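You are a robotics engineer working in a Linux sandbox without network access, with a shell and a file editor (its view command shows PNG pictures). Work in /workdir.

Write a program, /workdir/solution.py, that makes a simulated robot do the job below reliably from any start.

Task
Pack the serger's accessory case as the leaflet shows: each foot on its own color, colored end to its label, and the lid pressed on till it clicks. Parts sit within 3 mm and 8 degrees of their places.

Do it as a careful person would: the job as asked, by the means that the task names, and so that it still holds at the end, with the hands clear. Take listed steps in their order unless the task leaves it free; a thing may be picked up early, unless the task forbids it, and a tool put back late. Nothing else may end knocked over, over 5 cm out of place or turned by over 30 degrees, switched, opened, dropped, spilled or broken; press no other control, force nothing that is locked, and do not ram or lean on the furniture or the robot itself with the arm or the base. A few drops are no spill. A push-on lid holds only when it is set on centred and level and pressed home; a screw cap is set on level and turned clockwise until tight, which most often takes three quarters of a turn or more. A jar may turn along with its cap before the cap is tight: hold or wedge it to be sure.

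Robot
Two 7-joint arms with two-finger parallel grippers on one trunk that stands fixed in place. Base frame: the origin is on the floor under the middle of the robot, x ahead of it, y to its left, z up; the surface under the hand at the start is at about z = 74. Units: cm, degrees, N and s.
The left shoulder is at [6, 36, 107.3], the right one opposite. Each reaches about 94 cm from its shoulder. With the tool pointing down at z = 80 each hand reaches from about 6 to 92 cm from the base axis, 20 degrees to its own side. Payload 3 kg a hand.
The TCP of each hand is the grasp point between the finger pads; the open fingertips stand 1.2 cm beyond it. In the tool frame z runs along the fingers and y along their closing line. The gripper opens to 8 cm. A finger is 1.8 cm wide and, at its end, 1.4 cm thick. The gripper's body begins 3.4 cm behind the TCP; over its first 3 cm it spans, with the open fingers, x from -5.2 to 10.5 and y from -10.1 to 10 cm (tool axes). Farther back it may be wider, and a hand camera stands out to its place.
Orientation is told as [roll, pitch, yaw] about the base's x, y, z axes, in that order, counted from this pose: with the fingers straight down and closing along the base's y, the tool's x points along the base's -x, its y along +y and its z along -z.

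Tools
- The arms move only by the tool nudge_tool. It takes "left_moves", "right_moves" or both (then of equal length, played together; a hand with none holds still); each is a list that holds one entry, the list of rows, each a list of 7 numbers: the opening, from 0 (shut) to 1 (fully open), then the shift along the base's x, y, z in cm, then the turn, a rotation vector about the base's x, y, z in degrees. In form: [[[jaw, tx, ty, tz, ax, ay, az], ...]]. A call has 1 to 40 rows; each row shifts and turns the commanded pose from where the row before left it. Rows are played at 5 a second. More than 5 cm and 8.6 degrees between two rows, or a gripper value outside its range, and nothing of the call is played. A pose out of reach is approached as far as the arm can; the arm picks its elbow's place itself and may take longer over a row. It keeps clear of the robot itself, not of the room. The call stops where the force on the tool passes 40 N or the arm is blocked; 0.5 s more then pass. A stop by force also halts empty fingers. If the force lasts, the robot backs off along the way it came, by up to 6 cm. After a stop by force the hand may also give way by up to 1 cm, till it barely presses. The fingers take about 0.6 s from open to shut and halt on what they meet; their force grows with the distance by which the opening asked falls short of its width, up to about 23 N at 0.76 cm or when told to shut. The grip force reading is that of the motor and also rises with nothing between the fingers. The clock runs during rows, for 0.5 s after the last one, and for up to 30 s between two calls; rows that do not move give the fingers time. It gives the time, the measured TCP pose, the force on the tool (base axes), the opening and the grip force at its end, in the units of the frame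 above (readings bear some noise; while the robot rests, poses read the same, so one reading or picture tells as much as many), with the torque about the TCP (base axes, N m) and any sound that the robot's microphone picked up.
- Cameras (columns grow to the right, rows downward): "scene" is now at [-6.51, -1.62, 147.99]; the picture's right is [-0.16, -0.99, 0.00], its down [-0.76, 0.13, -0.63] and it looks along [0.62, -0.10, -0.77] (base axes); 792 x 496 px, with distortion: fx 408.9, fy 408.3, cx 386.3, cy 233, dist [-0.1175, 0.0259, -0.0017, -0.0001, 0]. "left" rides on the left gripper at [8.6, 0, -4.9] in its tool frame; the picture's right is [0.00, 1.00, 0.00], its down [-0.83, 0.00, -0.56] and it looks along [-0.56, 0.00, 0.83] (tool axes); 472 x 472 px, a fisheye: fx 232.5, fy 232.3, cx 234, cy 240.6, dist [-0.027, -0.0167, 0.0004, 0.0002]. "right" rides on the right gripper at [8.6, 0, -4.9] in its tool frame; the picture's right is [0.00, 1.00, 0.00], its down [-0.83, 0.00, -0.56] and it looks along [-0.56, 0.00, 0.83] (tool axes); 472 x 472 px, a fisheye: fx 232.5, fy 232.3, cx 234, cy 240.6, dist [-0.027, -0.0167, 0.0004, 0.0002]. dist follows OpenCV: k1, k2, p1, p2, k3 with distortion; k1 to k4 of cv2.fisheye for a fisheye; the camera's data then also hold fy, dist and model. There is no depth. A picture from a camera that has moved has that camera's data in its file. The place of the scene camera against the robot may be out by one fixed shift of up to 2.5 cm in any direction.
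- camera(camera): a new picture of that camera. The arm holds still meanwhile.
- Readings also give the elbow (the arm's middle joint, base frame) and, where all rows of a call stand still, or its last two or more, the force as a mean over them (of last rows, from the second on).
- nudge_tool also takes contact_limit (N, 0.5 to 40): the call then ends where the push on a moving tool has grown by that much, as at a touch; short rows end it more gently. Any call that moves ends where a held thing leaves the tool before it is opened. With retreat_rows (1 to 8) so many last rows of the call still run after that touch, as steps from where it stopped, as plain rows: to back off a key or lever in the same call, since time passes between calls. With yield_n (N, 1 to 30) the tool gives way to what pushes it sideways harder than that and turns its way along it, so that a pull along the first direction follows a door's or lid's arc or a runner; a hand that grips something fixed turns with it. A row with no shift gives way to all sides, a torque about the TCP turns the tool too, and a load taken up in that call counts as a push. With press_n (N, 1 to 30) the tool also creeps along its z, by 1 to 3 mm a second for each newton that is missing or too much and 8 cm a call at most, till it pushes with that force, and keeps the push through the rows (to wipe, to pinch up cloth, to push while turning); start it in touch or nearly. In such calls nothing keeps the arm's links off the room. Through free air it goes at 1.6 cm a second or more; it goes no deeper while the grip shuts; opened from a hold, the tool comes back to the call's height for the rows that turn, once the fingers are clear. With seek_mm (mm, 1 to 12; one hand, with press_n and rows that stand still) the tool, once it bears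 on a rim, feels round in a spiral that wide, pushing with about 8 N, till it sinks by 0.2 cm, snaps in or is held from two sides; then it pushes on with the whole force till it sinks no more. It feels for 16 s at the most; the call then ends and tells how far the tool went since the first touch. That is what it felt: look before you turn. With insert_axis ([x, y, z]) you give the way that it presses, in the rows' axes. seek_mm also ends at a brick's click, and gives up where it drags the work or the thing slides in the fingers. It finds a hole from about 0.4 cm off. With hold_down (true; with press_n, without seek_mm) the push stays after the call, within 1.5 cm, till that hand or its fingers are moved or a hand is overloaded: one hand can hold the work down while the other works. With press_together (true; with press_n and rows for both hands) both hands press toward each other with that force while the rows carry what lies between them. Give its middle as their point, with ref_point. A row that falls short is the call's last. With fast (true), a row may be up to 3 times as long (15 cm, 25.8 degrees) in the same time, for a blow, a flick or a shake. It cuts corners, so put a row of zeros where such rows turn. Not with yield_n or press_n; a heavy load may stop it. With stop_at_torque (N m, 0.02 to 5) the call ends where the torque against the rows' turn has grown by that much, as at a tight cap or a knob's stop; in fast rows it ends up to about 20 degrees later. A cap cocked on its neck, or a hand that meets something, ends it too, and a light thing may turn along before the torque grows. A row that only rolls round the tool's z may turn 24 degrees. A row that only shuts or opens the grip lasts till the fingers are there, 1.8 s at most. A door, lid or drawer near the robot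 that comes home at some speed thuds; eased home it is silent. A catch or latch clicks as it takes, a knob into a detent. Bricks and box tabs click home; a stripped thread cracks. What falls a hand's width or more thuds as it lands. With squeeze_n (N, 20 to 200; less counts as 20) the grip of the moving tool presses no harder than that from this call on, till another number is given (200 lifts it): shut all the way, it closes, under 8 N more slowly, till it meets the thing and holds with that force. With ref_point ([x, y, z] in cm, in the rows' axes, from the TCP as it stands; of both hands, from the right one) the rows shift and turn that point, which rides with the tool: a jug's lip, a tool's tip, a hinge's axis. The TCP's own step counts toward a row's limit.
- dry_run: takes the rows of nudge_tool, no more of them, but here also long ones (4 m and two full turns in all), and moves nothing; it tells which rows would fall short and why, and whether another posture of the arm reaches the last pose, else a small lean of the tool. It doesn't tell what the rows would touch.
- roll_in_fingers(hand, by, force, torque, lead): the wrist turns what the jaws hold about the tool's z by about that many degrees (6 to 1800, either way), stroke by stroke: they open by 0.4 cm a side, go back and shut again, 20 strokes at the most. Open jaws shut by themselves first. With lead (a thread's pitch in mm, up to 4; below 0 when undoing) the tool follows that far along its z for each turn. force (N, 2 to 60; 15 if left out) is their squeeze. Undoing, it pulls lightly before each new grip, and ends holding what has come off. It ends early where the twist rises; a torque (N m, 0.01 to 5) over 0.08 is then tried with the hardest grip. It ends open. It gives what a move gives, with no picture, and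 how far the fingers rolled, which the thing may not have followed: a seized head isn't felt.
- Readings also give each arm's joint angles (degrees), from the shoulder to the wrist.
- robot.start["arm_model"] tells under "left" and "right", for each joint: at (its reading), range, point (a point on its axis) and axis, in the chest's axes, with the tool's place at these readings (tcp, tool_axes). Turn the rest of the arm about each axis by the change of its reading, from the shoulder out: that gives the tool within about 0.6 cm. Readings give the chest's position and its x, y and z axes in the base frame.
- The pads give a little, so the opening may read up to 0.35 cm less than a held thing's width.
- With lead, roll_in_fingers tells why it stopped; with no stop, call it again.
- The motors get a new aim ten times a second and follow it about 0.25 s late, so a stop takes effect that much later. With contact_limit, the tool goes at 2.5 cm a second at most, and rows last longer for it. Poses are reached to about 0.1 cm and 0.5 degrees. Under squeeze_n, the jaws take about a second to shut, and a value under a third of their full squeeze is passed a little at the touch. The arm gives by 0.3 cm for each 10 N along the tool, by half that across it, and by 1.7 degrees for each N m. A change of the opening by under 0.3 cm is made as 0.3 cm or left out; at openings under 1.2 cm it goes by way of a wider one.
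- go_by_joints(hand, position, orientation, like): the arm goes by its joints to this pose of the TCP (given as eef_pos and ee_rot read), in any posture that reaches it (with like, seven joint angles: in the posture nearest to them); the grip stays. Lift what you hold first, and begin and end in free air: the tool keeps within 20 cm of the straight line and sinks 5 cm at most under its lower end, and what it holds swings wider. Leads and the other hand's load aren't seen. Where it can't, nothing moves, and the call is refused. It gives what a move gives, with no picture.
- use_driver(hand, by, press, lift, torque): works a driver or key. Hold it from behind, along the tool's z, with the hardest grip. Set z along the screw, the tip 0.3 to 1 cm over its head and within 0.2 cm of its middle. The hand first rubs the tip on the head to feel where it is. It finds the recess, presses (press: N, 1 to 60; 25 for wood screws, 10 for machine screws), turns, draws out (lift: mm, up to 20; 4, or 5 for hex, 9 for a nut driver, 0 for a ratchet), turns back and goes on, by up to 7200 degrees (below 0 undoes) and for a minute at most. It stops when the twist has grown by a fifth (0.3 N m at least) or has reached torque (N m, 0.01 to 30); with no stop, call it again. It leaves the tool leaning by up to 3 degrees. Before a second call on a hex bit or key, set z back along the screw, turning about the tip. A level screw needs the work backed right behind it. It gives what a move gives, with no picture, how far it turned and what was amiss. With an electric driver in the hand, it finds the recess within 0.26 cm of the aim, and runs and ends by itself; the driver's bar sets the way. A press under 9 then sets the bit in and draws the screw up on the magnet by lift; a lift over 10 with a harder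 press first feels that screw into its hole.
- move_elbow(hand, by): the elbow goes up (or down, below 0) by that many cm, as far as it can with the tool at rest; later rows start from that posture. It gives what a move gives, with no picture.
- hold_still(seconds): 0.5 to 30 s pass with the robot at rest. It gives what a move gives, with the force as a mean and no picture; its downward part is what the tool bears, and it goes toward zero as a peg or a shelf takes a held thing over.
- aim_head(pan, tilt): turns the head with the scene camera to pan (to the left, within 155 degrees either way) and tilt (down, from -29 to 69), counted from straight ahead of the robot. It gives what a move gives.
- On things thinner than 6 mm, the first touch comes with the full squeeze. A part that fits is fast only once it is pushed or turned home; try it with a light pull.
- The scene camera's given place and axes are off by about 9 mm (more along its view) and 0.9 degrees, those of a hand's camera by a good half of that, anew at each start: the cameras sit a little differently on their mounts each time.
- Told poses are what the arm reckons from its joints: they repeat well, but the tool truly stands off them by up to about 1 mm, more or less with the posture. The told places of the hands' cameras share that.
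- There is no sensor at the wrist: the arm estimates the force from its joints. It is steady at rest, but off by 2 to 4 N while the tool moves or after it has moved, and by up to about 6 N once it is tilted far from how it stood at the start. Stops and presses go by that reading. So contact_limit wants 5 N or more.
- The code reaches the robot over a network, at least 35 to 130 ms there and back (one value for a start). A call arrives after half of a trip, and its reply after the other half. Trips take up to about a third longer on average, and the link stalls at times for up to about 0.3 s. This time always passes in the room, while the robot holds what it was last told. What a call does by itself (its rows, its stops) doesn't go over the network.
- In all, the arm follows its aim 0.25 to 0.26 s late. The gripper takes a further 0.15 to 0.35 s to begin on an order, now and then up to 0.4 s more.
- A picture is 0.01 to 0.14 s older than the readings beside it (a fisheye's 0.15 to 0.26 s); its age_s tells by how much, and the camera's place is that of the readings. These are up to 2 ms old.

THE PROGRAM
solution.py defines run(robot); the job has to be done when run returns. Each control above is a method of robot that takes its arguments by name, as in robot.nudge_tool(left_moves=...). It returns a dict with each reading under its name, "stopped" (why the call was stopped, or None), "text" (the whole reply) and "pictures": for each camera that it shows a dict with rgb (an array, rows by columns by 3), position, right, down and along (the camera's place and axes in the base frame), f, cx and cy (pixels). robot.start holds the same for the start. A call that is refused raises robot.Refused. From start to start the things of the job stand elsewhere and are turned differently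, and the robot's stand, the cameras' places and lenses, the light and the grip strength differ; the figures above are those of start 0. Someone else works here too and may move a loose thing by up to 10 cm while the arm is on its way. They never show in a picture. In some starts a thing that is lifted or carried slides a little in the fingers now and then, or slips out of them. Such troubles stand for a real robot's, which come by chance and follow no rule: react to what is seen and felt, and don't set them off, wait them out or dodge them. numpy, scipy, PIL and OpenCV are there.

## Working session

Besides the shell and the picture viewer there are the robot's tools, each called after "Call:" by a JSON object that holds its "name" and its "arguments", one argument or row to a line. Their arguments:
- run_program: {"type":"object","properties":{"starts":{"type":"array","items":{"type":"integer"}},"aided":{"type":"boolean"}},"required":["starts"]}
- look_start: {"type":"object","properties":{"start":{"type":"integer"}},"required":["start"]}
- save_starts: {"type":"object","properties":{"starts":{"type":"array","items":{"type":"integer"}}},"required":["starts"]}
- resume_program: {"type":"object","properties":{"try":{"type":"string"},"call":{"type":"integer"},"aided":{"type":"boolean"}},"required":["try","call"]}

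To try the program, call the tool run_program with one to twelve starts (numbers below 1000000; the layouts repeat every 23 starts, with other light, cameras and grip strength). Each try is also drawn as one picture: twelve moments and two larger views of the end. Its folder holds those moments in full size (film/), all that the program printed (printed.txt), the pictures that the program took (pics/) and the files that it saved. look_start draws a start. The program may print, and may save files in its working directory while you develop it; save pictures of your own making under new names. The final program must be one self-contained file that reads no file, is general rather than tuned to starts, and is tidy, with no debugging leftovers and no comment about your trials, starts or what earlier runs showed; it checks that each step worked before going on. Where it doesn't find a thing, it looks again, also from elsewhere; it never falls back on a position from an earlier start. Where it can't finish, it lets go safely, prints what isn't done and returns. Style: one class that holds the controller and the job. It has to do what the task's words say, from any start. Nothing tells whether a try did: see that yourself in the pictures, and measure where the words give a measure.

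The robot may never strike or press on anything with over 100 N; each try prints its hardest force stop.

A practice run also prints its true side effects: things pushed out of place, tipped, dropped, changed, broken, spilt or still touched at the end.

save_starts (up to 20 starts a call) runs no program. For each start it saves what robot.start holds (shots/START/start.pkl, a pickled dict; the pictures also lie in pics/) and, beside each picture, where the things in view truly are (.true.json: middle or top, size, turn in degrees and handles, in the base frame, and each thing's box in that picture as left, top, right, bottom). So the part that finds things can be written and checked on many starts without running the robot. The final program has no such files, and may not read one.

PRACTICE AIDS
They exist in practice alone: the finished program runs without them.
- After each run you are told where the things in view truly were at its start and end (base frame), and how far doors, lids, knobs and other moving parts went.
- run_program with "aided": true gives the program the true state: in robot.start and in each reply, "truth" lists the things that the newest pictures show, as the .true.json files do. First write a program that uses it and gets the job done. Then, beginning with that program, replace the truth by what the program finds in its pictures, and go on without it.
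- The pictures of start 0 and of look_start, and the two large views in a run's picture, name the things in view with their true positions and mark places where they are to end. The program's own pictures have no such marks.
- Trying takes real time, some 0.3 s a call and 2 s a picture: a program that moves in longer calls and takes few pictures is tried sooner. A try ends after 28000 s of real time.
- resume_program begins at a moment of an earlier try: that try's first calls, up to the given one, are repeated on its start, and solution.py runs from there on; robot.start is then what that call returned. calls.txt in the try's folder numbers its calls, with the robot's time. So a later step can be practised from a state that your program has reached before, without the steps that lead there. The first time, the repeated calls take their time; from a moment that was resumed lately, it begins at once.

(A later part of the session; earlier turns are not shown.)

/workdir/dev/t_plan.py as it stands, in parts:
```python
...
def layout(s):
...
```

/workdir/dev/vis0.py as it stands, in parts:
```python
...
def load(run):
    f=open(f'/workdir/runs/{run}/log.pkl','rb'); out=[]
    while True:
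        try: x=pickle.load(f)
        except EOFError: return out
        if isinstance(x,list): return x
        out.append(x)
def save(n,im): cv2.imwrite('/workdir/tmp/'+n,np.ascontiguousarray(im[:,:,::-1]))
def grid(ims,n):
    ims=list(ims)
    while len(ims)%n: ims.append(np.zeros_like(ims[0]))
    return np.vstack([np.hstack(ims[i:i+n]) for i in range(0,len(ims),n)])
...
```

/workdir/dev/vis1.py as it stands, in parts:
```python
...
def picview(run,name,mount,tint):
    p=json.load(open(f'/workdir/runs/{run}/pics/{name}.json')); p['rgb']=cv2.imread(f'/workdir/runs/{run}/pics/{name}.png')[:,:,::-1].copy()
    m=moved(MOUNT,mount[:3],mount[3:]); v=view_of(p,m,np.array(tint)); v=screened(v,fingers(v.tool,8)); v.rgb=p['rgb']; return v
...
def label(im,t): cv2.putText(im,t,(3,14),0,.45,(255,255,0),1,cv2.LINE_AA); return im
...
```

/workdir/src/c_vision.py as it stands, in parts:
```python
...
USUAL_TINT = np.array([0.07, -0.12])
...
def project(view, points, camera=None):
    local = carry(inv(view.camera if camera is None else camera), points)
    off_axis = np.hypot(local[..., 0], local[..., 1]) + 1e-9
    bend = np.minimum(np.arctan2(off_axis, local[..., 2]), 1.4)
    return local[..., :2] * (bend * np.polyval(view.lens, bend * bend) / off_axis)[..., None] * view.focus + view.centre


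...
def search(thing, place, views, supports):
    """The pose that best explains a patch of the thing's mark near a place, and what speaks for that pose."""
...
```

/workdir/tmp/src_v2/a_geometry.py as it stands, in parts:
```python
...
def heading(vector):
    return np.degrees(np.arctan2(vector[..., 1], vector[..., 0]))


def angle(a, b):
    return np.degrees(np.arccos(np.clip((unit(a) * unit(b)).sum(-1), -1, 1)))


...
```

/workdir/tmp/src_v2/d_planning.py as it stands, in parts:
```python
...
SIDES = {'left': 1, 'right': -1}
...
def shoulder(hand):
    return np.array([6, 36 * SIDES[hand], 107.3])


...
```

```bash
cd /workdir; cat dev/t_plan.py; cat dev/tail.py; cat runs/051_start1030/printed.txt; wc -l runs/051_start1030/calls.txt; ls runs/051_start1030/pics | wc -l
```

```text
exec(open('/workdir/dev/vis0.py').read())
import json
def layout(s):
    T={}
    for c in ['scene','left','right']:
        for t in json.load(open(f'/workdir/shots/{s}/pics/000_{c}.true.json'))['things']: T[t['name']]=t
    for r in glob.glob(f'/workdir/runs/00[69]_start{s}'): T={**truths(load(r.split('/')[-1])),**T}
    b=T['accessory board']; mat=pose_of([*b['centre'][:2],74],Z*(b['yaw']+90)); case=truth_pose(T['accessory case'])
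    lf=T.get('accessory case leaflet')
    leaf=pose_of([*lf['centre'][:2],74],Z*(lf['yaw']+90))@pose_of(X*-9.65) if lf else pose_of((mat[0,3]+18.3,pickle.load(open('/workdir/tmp/leafy.pkl','rb'))[s]+.8,74))
    poses={}
    for p in PARTS+[LID]:
        t=T['accessory case lid' if p is LID else p.name]; yaw=t['yaw']+(90 if 'foot' in p.name else 0); mid=(p.model.low+p.model.high)/2
        a=np.radians(np.arange(0,360,5)) if t['tilt']<60 else np.array([0.])
        P=pose_of(turn=Z*yaw)@pose_of(turn=np.c_[np.cos(a),np.sin(a),0*a]*t['tilt'])
        P=settled(p.model,moved(P,np.array(t['centre'])-P[:,:3,:3]@mid),[(MAT,mat)])
        poses[p.name]=P[carry(P,mid[None])[:,0,2].argmin()]
    return mat,case,leaf,poses
def describe(pl,pose):
    g=pl.grasp; a=posture(pl.hand,g); b=posture(pl.hand,pl.goal); loc=inv(pose)@g
    ax=abs(pl.held[1,:3]).argmax()
    return '%s %s ax%d skew %.0f pitch %.0f roll %.0f open %.1f/%.1f at %.1f tipz %.2f str %.1f tw %.0f -> %s pitch %.0f str %.1f tw %.0f tilt %.0f'%(pl.hand[0],'direct' if pl.direct else 'RELOC',ax,angle(pl.held[1,ax]*pose[:3,ax],g[:3,1]),np.degrees(np.arcsin(g[2,0])),np.degrees(np.arcsin(g[2,1])),pl.opening,pl.width,loc[0,3],finger_points(g[None],pl.width)[...,2].min()-carry(pose,PART.get(pl.thing.name,LID).model.corners)[:,2].min(),a.stretch,a.twist,(pl.goal@pl.held)[:3,3].round(1),np.degrees(np.arcsin(pl.goal[2,0])),b.stretch,b.twist,angle((pl.goal@pl.held)[:3,2],Z))
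if __name__=='__main__':
  for s in map(int,sys.argv[1:]):
    mat,case,leaf,poses=layout(s); hand='left'; print('layout',s); sup=[(MAT,mat),(CASE_BLOCK,case)]
    for p in PARTS+[LID]:
        for attempt in range(3):
            t=time.time()
            obs=[(MAT,mat),(CASE_BLOCK,case),(SURROUNDS,mat),(LEAFLET,leaf@pose_of(X*-0.3))]+[(q.model,poses[q.name]) for q in PARTS+[LID] if q is not p]
            pose=poses[p.name]; flat=pose[2,2]>.999 and lies_level(p.model,pose,sup)
            pl=next(plans(p,pose,case@p.seat,sup,obs,hand,upright(0.),0),None)
            if pl is None: print('  ',p.name,'NO PLAN',pose[:3,3],heading(pose[:3,0]).round(),'leaf',leaf[:2,3],'%.1fs'%(time.time()-t)); break
            if (not pl.direct and (attempt or pose[2,2]>.999 or pose[2,2]<.5 or abs(pl.grasp[2,0])>.5)) or '-v' in sys.argv or pl.opening-pl.width<1: print('  ',p.name,describe(pl,pose),'%.1fs'%(time.time()-t))
            hand=pl.hand; P=pl.goal@pl.held
            if pl.direct: poses[p.name]=P; break
            poses[p.name]=settled(p.model,pose_of(P[:3,3],Z*heading(P[:3,0]))[None],sup)[0]
        else: print('  ',p.name,'NEVER DIRECT')


# ---- development tracing
import pickle as _pickle, time as _time, sys as _sys, traceback as _tb
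np.set_printoptions(precision=2, suppress=True, linewidth=200)
_LOG, _TRUTH, _TROUBLES = [], {}, []
EMPTY_CASE = Record(name='case', model=CASE)
_NAMES = {'lid': 'accessory case lid', 'case': 'accessory case'}
_OUT, _PKL = open('trace.txt', 'w'), open('log.pkl', 'wb')
import resource as _res


def _say(*a): print(*a, file=_OUT, flush=True)


def _true(name):
    return _TRUTH.get(_NAMES.get(name, name))


def _err(thing, pose):
    t = _true(thing.name)
    if not t: return ''
    e = (carry(pose, (thing.model.low * (1, 1, 0) + thing.model.high) / 2) - t['centre']) @ pose_of(turn=Z * heading(pose[:3, 0]))[:3, :3]
    dy = (heading(pose[:3, 0]) - t['yaw'] - (90 if 'foot' in thing.name else 0) + 180) % 360 - 180
    if len(getattr(thing, 'spins', ())) > 1: dy = (dy + 90) % 180 - 90
    return 'err %s dyaw %.1f tilt %.1f/%d' % (e, 0 if thing.name == 'thimble' else dy, angle(pose[:3, 2], Z), t['tilt'])


class _Robot:
    def __init__(s, r): s.r, s.start, s.Refused, s.n, s.t, s.elbow, s.thing = r, r.start, r.Refused, 0, 0, 0, None
    def __getattr__(s, name):
        def call(**kw):
            reply = getattr(s.r, name)(**kw); s.n += 1; s.t = reply.get('time', s.t)
            if name == 'camera':
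                s.picture = reply['pictures']; s.truth = reply.get('truth', [])
                for t in s.truth:
                    o = _TRUTH.get(t['name'])
                    if o and norm(np.subtract(o['centre'], t['centre'])) > 0.25 and t['name'] != _NAMES.get(getattr(s, 'thing', 0), getattr(s, 'thing', 0)):
                        _say('      MOVED', t['name'], o['centre'], '->', t['centre'], o['yaw'], t['yaw'], t['tilt'])
                    _TRUTH[t['name']] = t
            if name == 'nudge_tool':
                s.elbow = max(s.elbow, reply['left_elbow'][1])
                if reply['stopped'] and 'as much as was asked' not in reply['stopped'] or reply.get('heard') or 'short' in reply['text']:
                    _say('      !', s.n, (reply['stopped'] or '')[:85], reply.get('heard'), [l[:160] for l in reply['text'].split('\n') if 'short' in l])
            if name == 'go_by_joints': _say('      joints', kw['hand'], np.round(s.last[kw['hand'] + '_joint angles']), '->', np.round(reply[kw['hand'] + '_joint angles']), np.round(np.subtract(reply[kw['hand'] + '_eef_pos'], kw['position']), 2), reply[kw['hand'] + '_ee_rot'], reply['stopped'])
            if name == 'nudge_tool': s.last = reply
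            if name == 'dry_run' and 'fall short' in reply['text']: _say('      dry:', reply['text'][:170].replace('\n', ' '))
            return reply
        return call


def _trace(name, after=None):
    inner = getattr(Packer, name)
    def outer(s, *a, **kw):
        t0 = _time.process_time()
        try: result = inner(s, *a, **kw)
        except Exception as e:
            if not hasattr(e, 'told'):
                e.told = 1; _say('%4d %5.0fs %s TROUBLE in %s: %s' % (s.robot.n, s.robot.t, s.hand[0], name, e)); _TROUBLES.append('%s: %s' % (getattr(s.robot, 'thing', ''), e))
            raise
        text = after(s, result, *a, **kw) if after else ''
        if text is not None: _say('%4d %5.0fs %s %s %s (%.1fs)' % (s.robot.n, s.robot.t, s.hand[0], name, text, _time.process_time() - t0))
        return result
    setattr(Packer, name, outer)


def _looked(s, view):
    f, names = _sys._getframe(2), []
    while f and len(names) < 3:
        if f.f_code.co_name not in ('outer', '<listcomp>', '<lambda>', 'look_at', 'look', 'look_two_ways', 'look_into_case', '_named'): names.append(f.f_code.co_name)
        f = f.f_back
    _LOG.append(dict(call=s.robot.n, where=names, hand=s.hand, picture=s.robot.picture[s.hand], truth=s.robot.truth, mount=s.arm.mount, tint=s.arm.tint,
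                     width=s.width(), case=s.case, mat=s.mat, leaflet=s.leaflet, poses=dict(s.poses), packed=list(s.packed), thing=getattr(s.robot, 'thing', None),
                     held=s.load and s.load.held, joints=s.reading[s.hand + '_joint angles']))
    _pickle.dump(_LOG[-1], _PKL); _PKL.flush(); _LOG[-1]['picture'] = None


def _planned(s, p, thing):
    if p is None: return 'NO PLAN'
    pose = s.poses[thing.name]
    if p.held is None: return 'SLIDE at %s by %s pitch %.0f str %.1f' % (carry(inv(pose), p.grasp[:3, 3]), (p.goal - p.grasp)[:2, 3], np.degrees(np.arcsin(p.grasp[2, 0])), posture(p.hand, p.grasp).stretch)
    a, b = posture(p.hand, p.grasp), posture(p.hand, p.goal); ax = abs(p.held[1, :3]).argmax()
    return '%s ax%d skew %.0f pitch %.0f roll %.0f open %.1f/%.1f str %.1f tw %.0f -> %s pitch %.0f tw %.0f' % (
        'direct' if p.direct else 'RELOC', ax, min(angle(pose[:3, ax], p.grasp[:3, 1]), angle(-pose[:3, ax], p.grasp[:3, 1])) * (thing.name != 'thimble'),
        np.degrees(np.arcsin(p.grasp[2, 0])), np.degrees(np.arcsin(p.grasp[2, 1])), p.opening, p.width, a.stretch, a.twist, (p.goal @ p.held)[:2, 3].round(), np.degrees(np.arcsin(p.goal[2, 0])), b.twist)


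def _measured(s, goal):
    if goal is None: return 'CASE LOST'
    d = np.r_[change(np.eye(4), inv(_LOG[-1]['held']) @ s.load.held)]
    return 'held change %s %s; goal %s; case %s' % (d, _err(s.load.thing, s.tool() @ s.load.held), np.r_[change(moved(s.tool(), -s.load.thing.hover * Z), goal)][[0, 1, 2, 5]], _err(EMPTY_CASE, s.case))


_trace('picture', _looked)
_trace('get_bearings', lambda s, r: 'case %s mat %s' % (_err(EMPTY_CASE, s.case) or s.case[:3, 3], s.mat[:3, 3]))
_trace('calibrate_camera', lambda s, r: '%s tint %s %s' % (np.r_[change(MOUNT, s.arm.mount)], s.arm.tint, _err(EMPTY_CASE, s.case)))
_trace('survey', lambda s, r: 'mat %s leaflet %s true %s' % (s.mat[:3, 3], None if s.leaflet is None else carry(s.leaflet, X * 9.65), (_true('accessory case leaflet') or {}).get('centre')))
_trace('note', lambda s, r, thing, g: '%s %s' % (thing.name, g and 'w %.1f at %s %s' % (g.worth, g.pose[:3, 3].round(1), _err(thing, g.pose))))
_trace('sight', lambda s, r, thing, views: '%s at %s %s' % (thing.name, s.poses[thing.name][:3, 3].round(1), _err(thing, s.poses[thing.name])) if r else thing.name + ' NOT THERE')
_trace('choose_plan', _planned)
_set_jaws = Packer.set_jaws
def _jaws(s, opening):
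    _set_jaws(s, opening)
    if not opening: _say('      shut', s.width())
Packer.set_jaws = _jaws
_trace('pick', lambda s, r, p: 'width %.2f/%.2f' % (s.width(), p.width))
_trace('measure_load', _measured)
_trace('press', lambda s, r, goal, h: 'to %.2f: z %.2f F %.1f' % (h, r, s.push()))
_trace('check_seat', lambda s, r, thing, views: '%s %s %s distinct %s off %s' % (thing.name, bool(r.seated), _err(thing, s.seat(thing)), r.distinct, np.r_[change(np.eye(4), inv(s.seat(thing)) @ r.pose)].round(1) if not r.seated else ''))
for _n in ('hunt', 'find_case_again'): _trace(_n)
_trace('let_go', lambda s, r, play: None)
_trace('glide', lambda s, r, goal, *a, **k: None if r else 'stopped %s from goal F %.1f' % ((s.tool() - goal)[:3, 3], s.push()))
for _n in ('set_down', 'travel', 'approach', 'lower_into_seat', 'bring_over_seat', 'look_into_case', 'take_stock', 'attempt', 'set_up', 'inspect', 'get_clear', 'withdraw'): _trace(_n, lambda *a, **k: None)
_attempt = Packer.attempt
def _named(s, thing):
    s.robot.thing = thing.name; _say('--', thing.name, 'failures', s.failures)
    return _attempt(s, thing)
Packer.attempt = _named


def run(robot):
    r = _Robot(robot)
    try:
        Packer(r).do_job()
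    except Exception:
        _tb.print_exc(file=_sys.stdout)
    print('END time %.0f calls %d pictures %d cpu %.0f mem %d troubles %d %s' % (r.t, r.n, len(_LOG), _time.process_time(), _res.getrusage(0).ru_maxrss // 1024, len(_TROUBLES), '; '.join(dict.fromkeys(_TROUBLES))[:300]))
Not done: blind hem foot, lid (last trouble: there is no way to grip it).
1110 runs/051_start1030/calls.txt
798
```

```bash
cd /workdir; ls runs/051_start1030/film; head -c 600 runs/051_start1030/calls.txt; cat > tmp/l18.py <<'EOF'
__name__='x'
exec(open('/workdir/dev/t_plan.py').read())
mat,case,leaf,poses=layout(18)
print(mat[:3,3],heading(mat[:3,0]),leaf[:3,3],heading(leaf[:3,0]))
for n,p in poses.items(): print(n,p[:3,3],heading(p[:3,0]).round(),angle(p[:3,2],Z).round())
EOF
python3 tmp/l18.py
```

```text
00_0s.png
01_58s.png
02_140s.png
03_220s.png
04_390s.png
05_655s.png
06_1026s.png
07_1269s.png
08_1588s.png
09_1985s.png
10_2446s.png
11_2943s.png
1 1.8 s nudge_tool
2 1.9 s camera
3 3.5 s nudge_tool
4 3.6 s camera
5 14.2 s nudge_tool
6 15.1 s go_by_joints
7 17.9 s nudge_tool
8 18.0 s camera
9 20.9 s nudge_tool
10 21.0 s camera
11 23.5 s nudge_tool
12 23.6 s camera
13 26.9 s nudge_tool
14 26.9 s camera
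15 29.8 s nudge_tool
16 29.9 s camera
17 32.8 s nudge_tool
18 32.9 s camera
19 37.8 s nudge_tool
20 37.9 s camera
21 44.4 s nudge_tool
22 45.4 s go_by_joints
23 48.8 s nudge_tool
24 48.9 s camera
25 51.8 s nudge_tool
26 51.9 s camera
27 54.4 s nudge_tool
28 54.4 s camera
29 57.7 s nudge_tool
30 57.8 s camera
31 60.7 s nudge_tool
32 60.8 s [71.2  6.  74. ] 0.0 [89.5  0.2 74. ] 0.0
piping foot [67.7 22.7 74.9] -93.0 0.0
elastic foot [56.8 35.9 74.9] -62.0 0.0
blind hem foot [94.  35.6 74. ] 18.0 0.0
cording foot [79.4 22.5 74.9] 23.0 0.0
ruffle foot [53.8 51.  74. ] 99.0 0.0
beading foot [75.5 33.5 74.9] -42.0 0.0
thimble [80.8 35.6 74.9] -78.0 0.0
needle case [80.7 16.  74.9] -95.0 0.0
oil bottle [65.39  46.267 74.304] 41.0 14.0
needle inserter [91.301 25.91  74.   ] 83.0 0.0
looper brush [ 76.9  -15.28  74.9 ] 90.0 0.0
lid [ 65.3 -21.8  74.9] 81.0 0.0
```

View /workdir/runs/051_start1030/film.png

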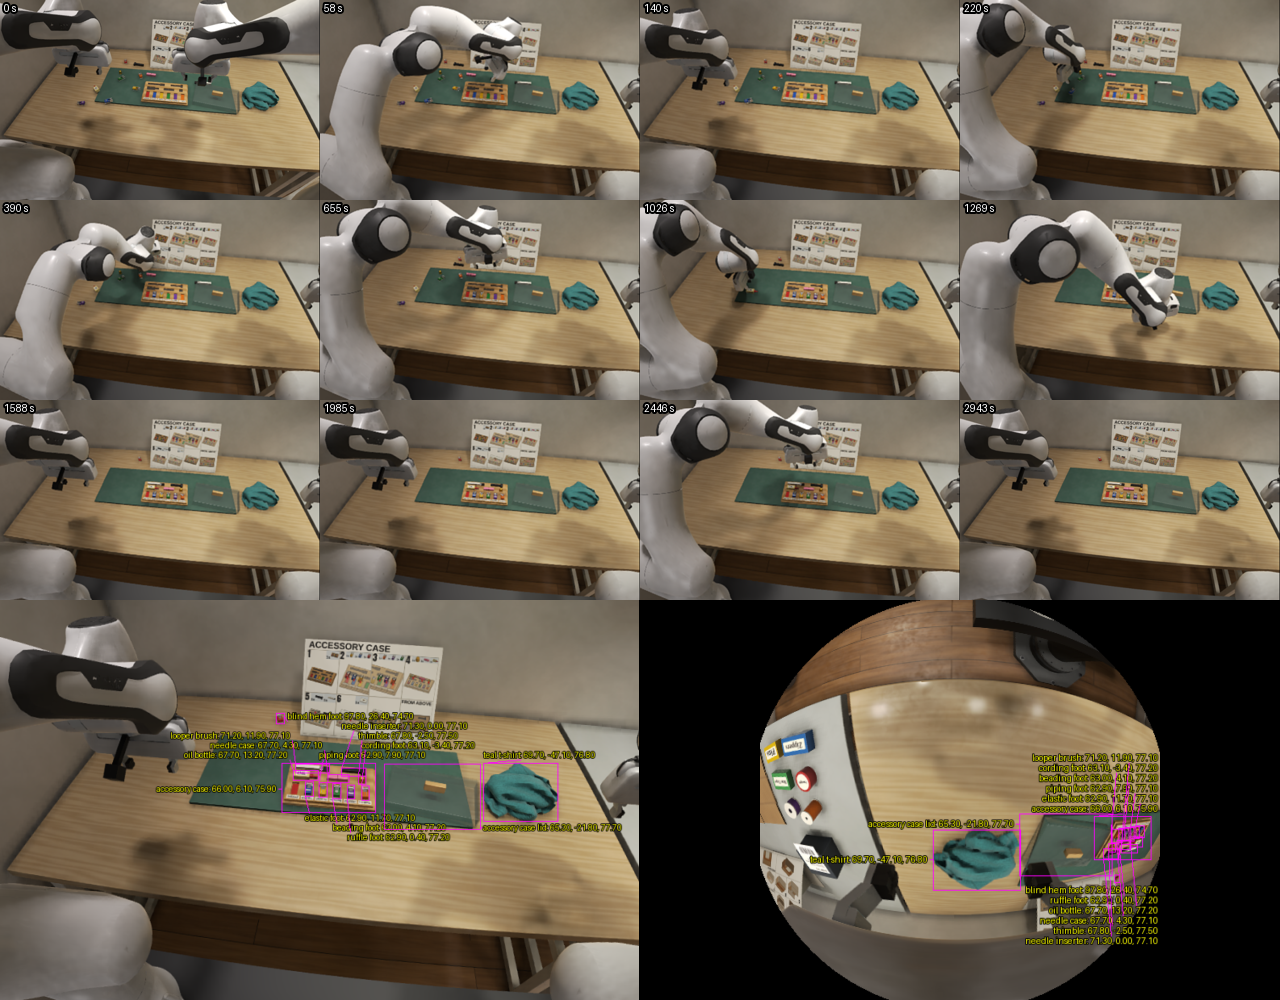

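```bash
cd /workdir; cat > tmp/c30.py <<'EOF'
exec(open('/workdir/dev/vis1.py').read())
import os
run='051_start1030'
names=[n[:-4] for n in sorted(os.listdir(f'/workdir/runs/{run}/pics'),key=lambda n:int(n.split('_')[0])) if n.endswith('png') and not n.startswith('000')]
T={int(l.split()[0]):float(l.split()[1]) for l in open(f'runs/{run}/calls.txt')}
for n in names[:110]:
    p=json.load(open(f'/workdir/runs/{run}/pics/{n}.json'))
    pos=np.array(p['position']); 
    if pos[0]>66 and pos[1]>15 and 'left' in n: print(n,T.get(int(n.split('_')[0])),pos.round(1),np.round(p['along'],2))
EOF
python3 tmp/c30.py
```

```text
040_left 75.5 [70.7 21.9 89.7] [-0.22 -0.76 -0.61]
058_left 102.5 [72.4 43.  94.7] [ 0.56  0.06 -0.83]
060_left 104.5 [72.8 23.  94.7] [ 0.55 -0.11 -0.83]
081_left 174.4 [67.3 28.5 89.4] [ 0.03 -0.56 -0.83]
087_left 182.0 [68.1 31.3 86.6] [-0.03 -0.56 -0.83]
133_left 256.4 [69.1 43.5 89.7] [-0.14 -0.55 -0.83]
159_left 312.2 [93.1 35.  89.7] [-0.29 -0.16 -0.94]
162_left 319.4 [83.5 38.7 90.6] [ 0.03 -0.33 -0.94]
165_left 324.4 [97.5 37.  89.9] [ 0.03  0.   -1.  ]
167_left 326.6 [92.3 34.7 99.5] [-0.28 -0.16 -0.94]
169_left 328.7 [ 82.6  38.3 100.1] [ 0.02 -0.32 -0.95]
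172_left 364.7 [92.2 23.9 91.7] [-0.07 -0.03 -1.  ]
176_left 379.0 [75.9 24.7 97.2] [-0.48 -0.29 -0.83]
183_left 417.6 [73.7 51.2 97.1] [-0.35 -0.44 -0.82]
185_left 422.7 [88.  46.3 98.7] [-0.21 -0.25 -0.94]
187_left 424.9 [88.6 21.8 98.7] [-0.27 -0.19 -0.94]
205_left 453.5 [92.1 24.  91.7] [-0.07 -0.03 -1.  ]
210_left 491.6 [92.2 24.  91.6] [-0.07 -0.03 -1.  ]
214_left 506.4 [92.2 24.  91.7] [-0.07 -0.03 -1.  ]
219_left 537.8 [76.  24.7 97.3] [-0.49 -0.29 -0.82]
225_left 553.6 [73.7 51.2 97.3] [-0.34 -0.45 -0.83]
227_left 556.0 [88.1 46.3 98.8] [-0.21 -0.26 -0.94]
229_left 558.2 [88.7 21.7 98.8] [-0.28 -0.19 -0.94]
247_left 619.6 [92.2 24.1 91.7] [-0.07 -0.03 -1.  ]
252_left 635.0 [92.3 24.1 91.7] [-0.07 -0.03 -1.  ]
256_left 654.8 [92.2 24.  91.6] [-0.07 -0.03 -1.  ]
261_left 679.2 [76.  24.6 97.2] [-0.49 -0.28 -0.83]
267_left 686.0 [73.7 51.1 97.1] [-0.35 -0.45 -0.82]
269_left 688.0 [88.  46.2 98.7] [-0.21 -0.25 -0.94]
271_left 690.4 [88.7 21.6 98.7] [-0.28 -0.19 -0.94]
289_left 762.5 [92.1 24.1 91.7] [-0.07 -0.03 -1.  ]
293_left 768.7 [92.2 24.  91.6] [-0.07 -0.03 -1.  ]
298_left 777.7 [92.2 24.  91.7] [-0.07 -0.03 -1.  ]
302_left 785.2 [76.  24.7 97.2] [-0.48 -0.29 -0.83]
308_left 795.7 [73.6 51.2 97.2] [-0.34 -0.45 -0.83]
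310_left 798.5 [88.  46.3 98.7] [-0.21 -0.26 -0.94]
313_left 801.2 [88.7 21.7 98.7] [-0.27 -0.18 -0.94]
```

```bash
cd /workdir; cat > tmp/c30b.py <<'EOF'
exec(open('/workdir/dev/vis1.py').read())
ims=[]
for n in ['058_left','060_left','159_left','162_left','165_left','167_left','172_left','205_left']:
    v=picview('051_start1030',n,np.zeros(6),USUAL_TINT); im=v.rgb.copy()
    for P,col in (((94,35.6,74.7),(0,255,0)),((97.8,26.4,74.7),(255,0,255))):
        q=project(v,np.array([P]))[0]; cv2.circle(im,tuple(q.round().astype(int)),24,col,1)
    ims.append(label(cv2.resize(im,(380,380),interpolation=cv2.INTER_AREA),n))
save('ov.png',grid(ims,4))
EOF
python3 tmp/c30b.py; sed -n 150,176p runs/051_start1030/calls.txt
```

```text
150 298.0 s camera
151 300.3 s nudge_tool
152 300.4 s camera
153 302.5 s nudge_tool
154 302.6 s camera
155 304.5 s nudge_tool
156 304.6 s camera
157 306.9 s nudge_tool
158 306.9 s camera
159 312.2 s nudge_tool
160 313.2 s go_by_joints
161 319.3 s nudge_tool
162 319.4 s camera
163 322.1 s nudge_tool
164 322.1 s camera
165 324.4 s nudge_tool
166 324.5 s camera
167 326.6 s nudge_tool
168 326.7 s camera
169 328.7 s nudge_tool
170 328.8 s camera
171 363.9 s nudge_tool
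172 364.7 s go_by_joints
173 370.7 s nudge_tool
174 370.9 s camera
175 378.9 s nudge_tool
176 379.0 s camera
```

View /workdir/tmp/ov.png

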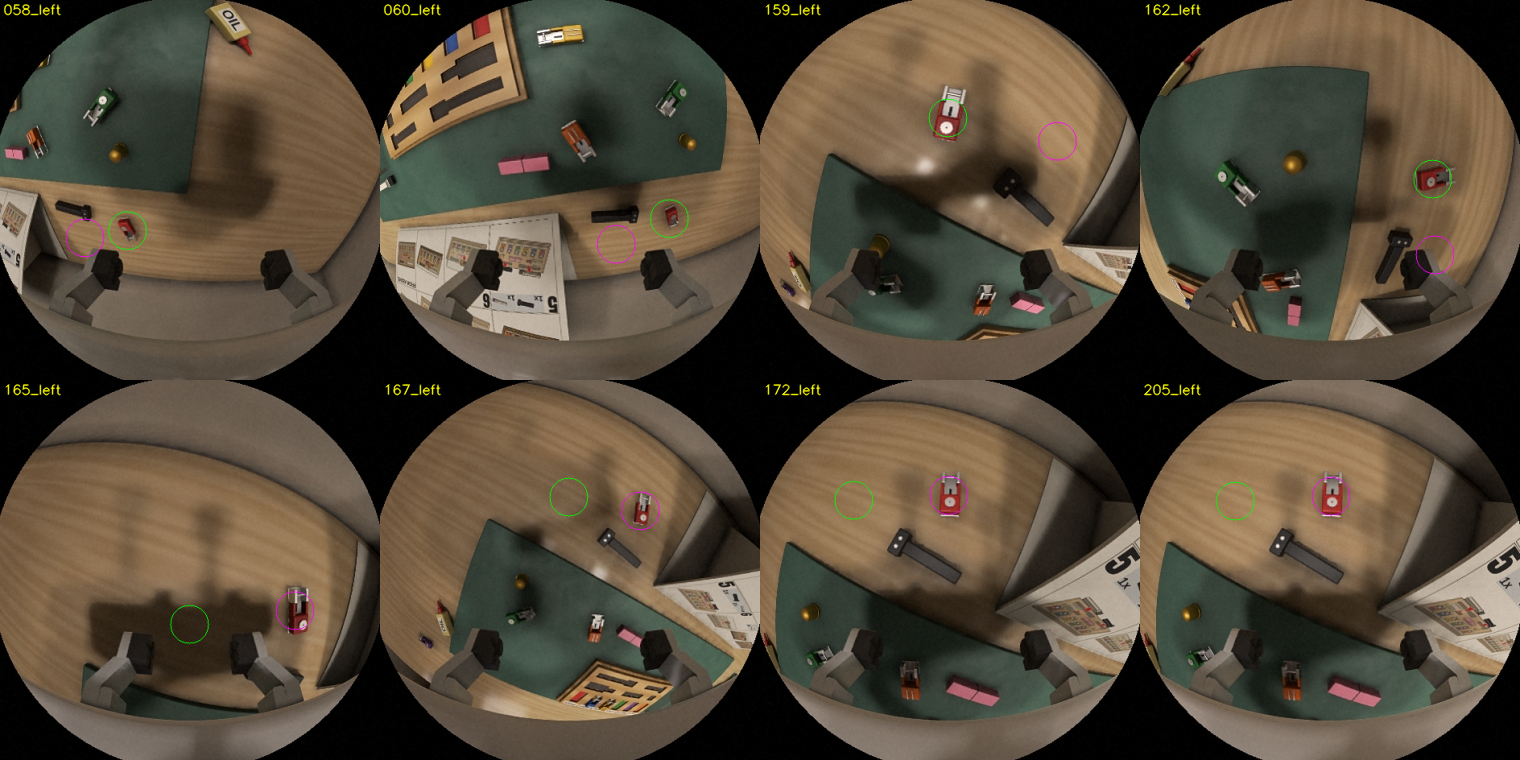

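```bash
cd /workdir; cat > tmp/mv.py <<'EOF'
import glob,re,numpy as np
seen=set(); n=0
for f in sorted(glob.glob('runs/0*_start*/trace.txt')):
    run=f.split('/')[1]
    if run[:3] not in ('018','019','021','023','030','034','036','049'): continue
    s=int(run.split('start')[1])
    if s in seen: continue
    seen.add(s); L=open(f).read().split('\n')
    out=[]
    for i,l in enumerate(L):
        m=re.search(r'MOVED (.*?) (\[.*?\]) -> (\[.*?\])',l)
        if m:
            a,b=np.array(eval(m[2])),np.array(eval(m[3]))
            if np.linalg.norm(a-b)>2.5 and b[2]<77 and a[2]<78: out.append('%s %s->%s d%.1f r%.1f'%(m[1],a[:2],b[:2],np.linalg.norm(a-b),np.linalg.norm(b-(6,36,107.3))))
    k=[i for i,l in enumerate(L) if 'NOT THERE' in l]
    if k:
        i=k[0]; name=L[i].split('sight ')[1].split(' NOT')[0]
        before=[l for l in L[:i] if ' note '+name in l]; after=[l for l in L[i:] if ' note '+name in l and ' w ' in l]
        g=lambda l: np.array([float(x) for x in re.search(r'at \[(.*?)\]',l)[1].split()])
        try: a,b=g(before[-1]),g(after[0]); out.append('NT %s %s->%s d%.1f r%.1f'%(name,a[:2],b[:2],np.linalg.norm(a-b),np.linalg.norm(b-(6,36,107.3))))
        except Exception as e: out.append('NT? '+name)
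    print(run,s%23,out[-2:])
EOF
python3 tmp/mv.py
```

```text
018_start0 0 ['NT cording foot [54.5 20.2]->[58.4 13.6] d7.7 r65.6']
018_start1 1 ['NT elastic foot [78.8 30.5]->[74.1 33.2] d5.5 r75.9']
018_start10 10 []
018_start2 2 []
018_start3 3 ['NT beading foot [66.4 21.1]->[64.7 15.4] d5.9 r70.1']
018_start4 4 ['NT cording foot [74.  16.1]->[72.7  7.6] d8.6 r79.4']
018_start5 5 ['NT piping foot [57.4  8.7]->[63.  10.5] d5.9 r70.3']
018_start6 6 ['piping foot [57.1 -5.7]->[63.9 11.9] d18.9 r70.3', 'NT looper brush [78.2 -1. ]->[78.3 -1.2] d0.2 r87.5']
018_start7 7 []
018_start8 8 []
019_start12 12 ['NT piping foot [86.1 38.2]->[86.  38.1] d0.1 r86.3']
019_start13 13 []
019_start14 14 []
019_start15 15 ['NT piping foot [87.1 28.4]->[84.2 34.9] d7.1 r85.0']
019_start16 16 ['NT ruffle foot [41.9 23. ]->[37.4 20.3] d5.2 r48.4']
019_start17 17 ['NT cording foot [67.2 15.9]->[60.1 22.6] d9.8 r64.5']
019_start18 18 ['accessory case [66.  6.]->[69.8  4.4] d4.1 r77.8']
019_start19 19 []
019_start20 20 ['NT? ruffle foot']
019_start21 21 ['NT cording foot [62.2 27.7]->[70.2 34.1] d10.3 r72.3']
019_start22 22 ['needle inserter [62.4 45.8]->[61.1 53.6] d7.9 r66.4', 'NT needle inserter [62.4 45.5]->[61.1 53.4] d8.2 r66.7']
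019_start9 9 ['NT piping foot [62.1 28.9]->[61.3 20.7] d8.2 r65.9']
021_start46 0 ['NT ruffle foot [61.6 23.9]->[59.  16.1] d8.2 r65.2']
021_start47 1 ['NT beading foot [62.9 21.2]->[54.2 16.2] d10.0 r61.4']
021_start48 2 []
021_start51 5 []
021_start52 6 ['NT elastic foot [66. 27.]->[62.8 18.2] d9.4 r67.8']
021_start54 8 ['NT beading foot [51.3 40.1]->[57.3 37.8] d6.6 r60.1']
021_start56 10 []
021_start57 11 ['NT? beading foot']
021_start65 19 []
021_start66 20 []
023_start49 3 ['NT cording foot [ 60.3 -12.5]->[ 59.9 -14.4] d2.1 r79.5']
023_start50 4 ['NT piping foot [67.1 24. ]->[67.1 16.7] d7.3 r71.8']
023_start53 7 ['NT ruffle foot [49.2 11.9]->[50.3 -2.3] d14.2 r67.4']
023_start55 9 ['thimble [ 45.1 -15.5]->[ 43.4 -18.4] d3.4 r74.6', 'NT thimble [64.  23.9]->[62.9 -3.1] d27.1 r75.4']
023_start58 12 ['NT piping foot [86.  38.1]->[85.7 38.2] d0.5 r85.9']
023_start59 13 ['NT elastic foot [64.  44.6]->[63.7 36. ] d8.7 r66.2']
023_start61 15 ['NT ruffle foot [64.2 28. ]->[63.3 21.5] d6.6 r67.4']
023_start68 22 ['NT blind hem foot [87.9 28.6]->[88.  28.6] d0.1 r88.8']
030_start70 1 []
030_start73 4 []
030_start77 8 ['NT ruffle foot [49.3 32.4]->[49.4 32.5] d0.1 r54.3']
030_start78 9 []
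030_start81 12 ['ruffle foot [92.9 35.9]->[101.   30.9] d9.5 r100.5', 'NT piping foot [86.  38.2]->[86.  38.1] d0.2 r86.3']
030_start82 13 []
030_start83 14 []
030_start86 17 ['NT cording foot [67.4 15.7]->[67.2 15.8] d0.2 r72.1']
030_start87 18 ['NT elastic foot [56.8 35.9]->[63.3 29.1] d9.4 r66.2']
030_start88 19 []
030_start90 21 []
030_start91 22 ['NT blind hem foot [88.3 28.4]->[88.  28.7] d0.4 r88.8']
034_start101 9 ['NT elastic foot [53.1 40.2]->[49.1 49.2] d9.8 r56.0']
034_start104 12 []
034_start106 14 []
034_start108 16 ['NT cording foot [70.2 16.4]->[73.9 23.8] d8.3 r76.2']
034_start109 17 []
034_start110 18 []
034_start94 2 ['NT piping foot [73.9 35.2]->[68.4 39.1] d6.7 r70.4']
034_start96 4 []
036_start1000 11 []
036_start1005 16 []
049_start119 4 []
049_start127 12 ['NT ruffle foot [76.6 26.7]->[68.7 30.7] d8.9 r70.1']
049_start39 16 []
049_start62 16 ['NT piping foot [82.4 18. ]->[89.8 12.7] d9.1 r93.1']
049_start85 16 ['NT piping foot [82.4 17.9]->[86.8 24.9] d8.3 r88.1']
```

```bash
cd /workdir; cat > tmp/far.py <<'EOF'
__name__='x'
exec(open('/workdir/dev/t_plan.py').read())
for s in range(23):
    mat,case,leaf,poses=layout(s)
    d=sorted([(round(float(min(norm(p[:3,3]+Z*.7-shoulder(h)) for h in SIDES)),1),n,p[:2,3].round()) for n,p in poses.items()],key=lambda t:-t[0])
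    print(s,'mat',mat[:2,3],'leaf',leaf[:2,3].round(),[(a,b[:6],tuple(int(x) for x in c)) for a,b,c in d if a>85])
EOF
python3 tmp/far.py
```

```text
0 mat [66.2 -9. ] leaf [ 84. -10.] [(85.3, 'needle', (83, 18))]
1 mat [66. -9.] leaf [ 84. -18.] [(87.9, 'piping', (83, 9))]
2 mat [66.1  5. ] leaf [85.  3.] [(86.7, 'looper', (81, -5))]
3 mat [66.2 -4. ] leaf [85. -8.] [(88.2, 'cordin', (87, 23)), (86.6, 'elasti', (86, 34))]
4 mat [76.1 -9.7] leaf [ 95. -12.] [(93.0, 'beadin', (92, 24)), (92.9, 'needle', (86, 0)), (92.4, 'needle', (89, 12)), (86.1, 'blind ', (85, 24)), (85.8, 'looper', (84, -19)), (85.5, 'ruffle', (82, 14))]
5 mat [65.9 -4. ] leaf [85. -4.] []
6 mat [66.2  1. ] leaf [84. -4.] [(88.8, 'needle', (88, 24)), (86.2, 'looper', (78, -1))]
7 mat [71.2 -4. ] leaf [89. -7.] [(85.7, 'looper', (81, -10))]
8 mat [66.4  1.3] leaf [85. -3.] []
9 mat [66.2 -4. ] leaf [ 85. -11.] [(93.1, 'cordin', (91, 15)), (87.0, 'thimbl', (84, 16))]
10 mat [71.2 -4. ] leaf [90. -5.] [(86.5, 'needle', (81, 6)), (85.6, 'looper', (79, -5))]
11 mat [66.2 -4. ] leaf [85. -9.] []
12 mat [76.2  1. ] leaf [94. -7.] [(94.0, 'looper', (93, 22)), (92.5, 'ruffle', (93, 36)), (90.4, 'needle', (87, 10)), (86.1, 'piping', (86, 38))]
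13 mat [71.2  1. ] leaf [89. -2.] [(89.2, 'looper', (85, 9))]
14 mat [66.2  6. ] leaf [84. -8.] [(91.1, 'thimbl', (91, 28)), (85.7, 'oil bo', (85, 34))]
15 mat [66.   5.3] leaf [ 84. -12.] [(89.5, 'ruffle', (89, 36)), (87.6, 'piping', (87, 28))]
16 mat [66.1 -9.7] leaf [ 85. -14.] [(86.5, 'blind ', (82, 11))]
17 mat [71.2  1. ] leaf [90.  2.] [(94.2, 'piping', (94, 28)), (88.0, 'looper', (81, -3))]
18 mat [71.2  6. ] leaf [90.  0.] [(93.8, 'blind ', (94, 36)), (91.9, 'needle', (91, 26))]
19 mat [66.2  6. ] leaf [84.  2.] []
20 mat [66.2  6. ] leaf [85. -3.] [(89.5, 'oil bo', (88, 23))]
21 mat [ 67.3 -11.5] leaf [ 86. -18.] [(85.5, 'ruffle', (77, 0)), (85.3, 'piping', (81, 12))]
22 mat [66.2  6. ] leaf [84.  2.] [(88.5, 'blind ', (88, 29)), (87.7, 'thimbl', (80, 1))]
```

Call:
{"name": "save_starts", "arguments": {
  "starts": [2000,2001,2002,2003,2004,2005,2006,2007,2008,2009,2010,2011,2012,2013,2014,2015,2016,2017,2018,2019]
}}

```text
shots/2000: start.pkl, pics/000_scene.true.json, pics/000_right.true.json, pics/000_left.true.json
shots/2001: start.pkl, pics/000_scene.true.json, pics/000_right.true.json, pics/000_left.true.json
shots/2002: start.pkl, pics/000_scene.true.json, pics/000_right.true.json, pics/000_left.true.json
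shots/2003: start.pkl, pics/000_scene.true.json, pics/000_right.true.json, pics/000_left.true.json
shots/2004: start.pkl, pics/000_scene.true.json, pics/000_right.true.json, pics/000_left.true.json
shots/2005: start.pkl, pics/000_scene.true.json, pics/000_right.true.json, pics/000_left.true.json
shots/2006: start.pkl, pics/000_scene.true.json, pics/000_right.true.json, pics/000_left.true.json
shots/2007: start.pkl, pics/000_scene.true.json, pics/000_right.true.json, pics/000_left.true.json
shots/2008: start.pkl, pics/000_scene.true.json, pics/000_right.true.json, pics/000_left.true.json
shots/2009: start.pkl, pics/000_scene.true.json, pics/000_right.true.json, pics/000_left.true.json
shots/2010: start.pkl, pics/000_scene.true.json, pics/000_right.true.json, pics/000_left.true.json
shots/2011: start.pkl, pics/000_scene.true.json, pics/000_right.true.json, pics/000_left.true.json
shots/2012: start.pkl, pics/000_scene.true.json, pics/000_right.true.json, pics/000_left.true.json
shots/2013: start.pkl, pics/000_scene.true.json, pics/000_right.true.json, pics/000_left.true.json
shots/2014: start.pkl, pics/000_scene.true.json, pics/000_right.true.json, pics/000_left.true.json
shots/2015: start.pkl, pics/000_scene.true.json, pics/000_right.true.json, pics/000_left.true.json
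shots/2016: start.pkl, pics/000_scene.true.json, pics/000_right.true.json, pics/000_left.true.json
shots/2017: start.pkl, pics/000_scene.true.json, pics/000_right.true.json, pics/000_left.true.json
shots/2018: start.pkl, pics/000_scene.true.json, pics/000_right.true.json, pics/000_left.true.json
shots/2019: start.pkl, pics/000_scene.true.json, pics/000_right.true.json, pics/000_left.true.json
```

Call:
{"name": "save_starts", "arguments": {
  "starts": [2020,2021,2022,2023,2024,2025,2026,2027,2028,2029,2030,2031,2032,2033,2034,2035,2036,2037,2038,2039]
}}

```text
shots/2020: start.pkl, pics/000_scene.true.json, pics/000_right.true.json, pics/000_left.true.json
shots/2021: start.pkl, pics/000_scene.true.json, pics/000_right.true.json, pics/000_left.true.json
shots/2022: start.pkl, pics/000_scene.true.json, pics/000_right.true.json, pics/000_left.true.json
shots/2023: start.pkl, pics/000_scene.true.json, pics/000_right.true.json, pics/000_left.true.json
shots/2024: start.pkl, pics/000_scene.true.json, pics/000_right.true.json, pics/000_left.true.json
shots/2025: start.pkl, pics/000_scene.true.json, pics/000_right.true.json, pics/000_left.true.json
shots/2026: start.pkl, pics/000_scene.true.json, pics/000_right.true.json, pics/000_left.true.json
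shots/2027: start.pkl, pics/000_scene.true.json, pics/000_right.true.json, pics/000_left.true.json
shots/2028: start.pkl, pics/000_scene.true.json, pics/000_right.true.json, pics/000_left.true.json
shots/2029: start.pkl, pics/000_scene.true.json, pics/000_right.true.json, pics/000_left.true.json
shots/2030: start.pkl, pics/000_scene.true.json, pics/000_right.true.json, pics/000_left.true.json
shots/2031: start.pkl, pics/000_scene.true.json, pics/000_right.true.json, pics/000_left.true.json
shots/2032: start.pkl, pics/000_scene.true.json, pics/000_right.true.json, pics/000_left.true.json
shots/2033: start.pkl, pics/000_scene.true.json, pics/000_right.true.json, pics/000_left.true.json
shots/2034: start.pkl, pics/000_scene.true.json, pics/000_right.true.json, pics/000_left.true.json
shots/2035: start.pkl, pics/000_scene.true.json, pics/000_right.true.json, pics/000_left.true.json
shots/2036: start.pkl, pics/000_scene.true.json, pics/000_right.true.json, pics/000_left.true.json
shots/2037: start.pkl, pics/000_scene.true.json, pics/000_right.true.json, pics/000_left.true.json
shots/2038: start.pkl, pics/000_scene.true.json, pics/000_right.true.json, pics/000_left.true.json
shots/2039: start.pkl, pics/000_scene.true.json, pics/000_right.true.json, pics/000_left.true.json
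```

Call:
{"name": "save_starts", "arguments": {
  "starts": [2040,2041,2042,2043,2044,2045,2046,2047,2048,2049,2050,2051,2052,2053,2054,2055,2056,2057,2058,2059]
}}

```text
shots/2040: start.pkl, pics/000_scene.true.json, pics/000_right.true.json, pics/000_left.true.json
shots/2041: start.pkl, pics/000_scene.true.json, pics/000_right.true.json, pics/000_left.true.json
shots/2042: start.pkl, pics/000_scene.true.json, pics/000_right.true.json, pics/000_left.true.json
shots/2043: start.pkl, pics/000_scene.true.json, pics/000_right.true.json, pics/000_left.true.json
shots/2044: start.pkl, pics/000_scene.true.json, pics/000_right.true.json, pics/000_left.true.json
shots/2045: start.pkl, pics/000_scene.true.json, pics/000_right.true.json, pics/000_left.true.json
shots/2046: start.pkl, pics/000_scene.true.json, pics/000_right.true.json, pics/000_left.true.json
shots/2047: start.pkl, pics/000_scene.true.json, pics/000_right.true.json, pics/000_left.true.json
shots/2048: start.pkl, pics/000_scene.true.json, pics/000_right.true.json, pics/000_left.true.json
shots/2049: start.pkl, pics/000_scene.true.json, pics/000_right.true.json, pics/000_left.true.json
shots/2050: start.pkl, pics/000_scene.true.json, pics/000_right.true.json, pics/000_left.true.json
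shots/2051: start.pkl, pics/000_scene.true.json, pics/000_right.true.json, pics/000_left.true.json
shots/2052: start.pkl, pics/000_scene.true.json, pics/000_right.true.json, pics/000_left.true.json
shots/2053: start.pkl, pics/000_scene.true.json, pics/000_right.true.json, pics/000_left.true.json
shots/2054: start.pkl, pics/000_scene.true.json, pics/000_right.true.json, pics/000_left.true.json
shots/2055: start.pkl, pics/000_scene.true.json, pics/000_right.true.json, pics/000_left.true.json
shots/2056: start.pkl, pics/000_scene.true.json, pics/000_right.true.json, pics/000_left.true.json
shots/2057: start.pkl, pics/000_scene.true.json, pics/000_right.true.json, pics/000_left.true.json
shots/2058: start.pkl, pics/000_scene.true.json, pics/000_right.true.json, pics/000_left.true.json
shots/2059: start.pkl, pics/000_scene.true.json, pics/000_right.true.json, pics/000_left.true.json
```

Call:
{"name": "save_starts", "arguments": {
  "starts": [2060,2061,2062,2063,2064,2065,2066,2067,2068,2069,2070,2071,2072,2073,2074,2075,2076,2077,2078,2079]
}}

```text
shots/2060: start.pkl, pics/000_scene.true.json, pics/000_right.true.json, pics/000_left.true.json
shots/2061: start.pkl, pics/000_scene.true.json, pics/000_right.true.json, pics/000_left.true.json
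shots/2062: start.pkl, pics/000_scene.true.json, pics/000_right.true.json, pics/000_left.true.json
shots/2063: start.pkl, pics/000_scene.true.json, pics/000_right.true.json, pics/000_left.true.json
shots/2064: start.pkl, pics/000_scene.true.json, pics/000_right.true.json, pics/000_left.true.json
shots/2065: start.pkl, pics/000_scene.true.json, pics/000_right.true.json, pics/000_left.true.json
shots/2066: start.pkl, pics/000_scene.true.json, pics/000_right.true.json, pics/000_left.true.json
shots/2067: start.pkl, pics/000_scene.true.json, pics/000_right.true.json, pics/000_left.true.json
shots/2068: start.pkl, pics/000_scene.true.json, pics/000_right.true.json, pics/000_left.true.json
shots/2069: start.pkl, pics/000_scene.true.json, pics/000_right.true.json, pics/000_left.true.json
shots/2070: start.pkl, pics/000_scene.true.json, pics/000_right.true.json, pics/000_left.true.json
shots/2071: start.pkl, pics/000_scene.true.json, pics/000_right.true.json, pics/000_left.true.json
shots/2072: start.pkl, pics/000_scene.true.json, pics/000_right.true.json, pics/000_left.true.json
shots/2073: start.pkl, pics/000_scene.true.json, pics/000_right.true.json, pics/000_left.true.json
shots/2074: start.pkl, pics/000_scene.true.json, pics/000_right.true.json, pics/000_left.true.json
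shots/2075: start.pkl, pics/000_scene.true.json, pics/000_right.true.json, pics/000_left.true.json
shots/2076: start.pkl, pics/000_scene.true.json, pics/000_right.true.json, pics/000_left.true.json
shots/2077: start.pkl, pics/000_scene.true.json, pics/000_right.true.json, pics/000_left.true.json
shots/2078: start.pkl, pics/000_scene.true.json, pics/000_right.true.json, pics/000_left.true.json
shots/2079: start.pkl, pics/000_scene.true.json, pics/000_right.true.json, pics/000_left.true.json
```

Call:
{"name": "save_starts", "arguments": {
  "starts": [2080,2081,2082,2083,2084,2085,2086,2087,2088,2089,2090,2091,2092,2093,2094,2095,2096,2097,2098,2099]
}}

```text
shots/2080: start.pkl, pics/000_scene.true.json, pics/000_right.true.json, pics/000_left.true.json
shots/2081: start.pkl, pics/000_scene.true.json, pics/000_right.true.json, pics/000_left.true.json
shots/2082: start.pkl, pics/000_scene.true.json, pics/000_right.true.json, pics/000_left.true.json
shots/2083: start.pkl, pics/000_scene.true.json, pics/000_right.true.json, pics/000_left.true.json
shots/2084: start.pkl, pics/000_scene.true.json, pics/000_right.true.json, pics/000_left.true.json
shots/2085: start.pkl, pics/000_scene.true.json, pics/000_right.true.json, pics/000_left.true.json
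shots/2086: start.pkl, pics/000_scene.true.json, pics/000_right.true.json, pics/000_left.true.json
shots/2087: start.pkl, pics/000_scene.true.json, pics/000_right.true.json, pics/000_left.true.json
shots/2088: start.pkl, pics/000_scene.true.json, pics/000_right.true.json, pics/000_left.true.json
shots/2089: start.pkl, pics/000_scene.true.json, pics/000_right.true.json, pics/000_left.true.json
shots/2090: start.pkl, pics/000_scene.true.json, pics/000_right.true.json, pics/000_left.true.json
shots/2091: start.pkl, pics/000_scene.true.json, pics/000_right.true.json, pics/000_left.true.json
shots/2092: start.pkl, pics/000_scene.true.json, pics/000_right.true.json, pics/000_left.true.json
shots/2093: start.pkl, pics/000_scene.true.json, pics/000_right.true.json, pics/000_left.true.json
shots/2094: start.pkl, pics/000_scene.true.json, pics/000_right.true.json, pics/000_left.true.json
shots/2095: start.pkl, pics/000_scene.true.json, pics/000_right.true.json, pics/000_left.true.json
shots/2096: start.pkl, pics/000_scene.true.json, pics/000_right.true.json, pics/000_left.true.json
shots/2097: start.pkl, pics/000_scene.true.json, pics/000_right.true.json, pics/000_left.true.json
shots/2098: start.pkl, pics/000_scene.true.json, pics/000_right.true.json, pics/000_left.true.json
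shots/2099: start.pkl, pics/000_scene.true.json, pics/000_right.true.json, pics/000_left.true.json
```

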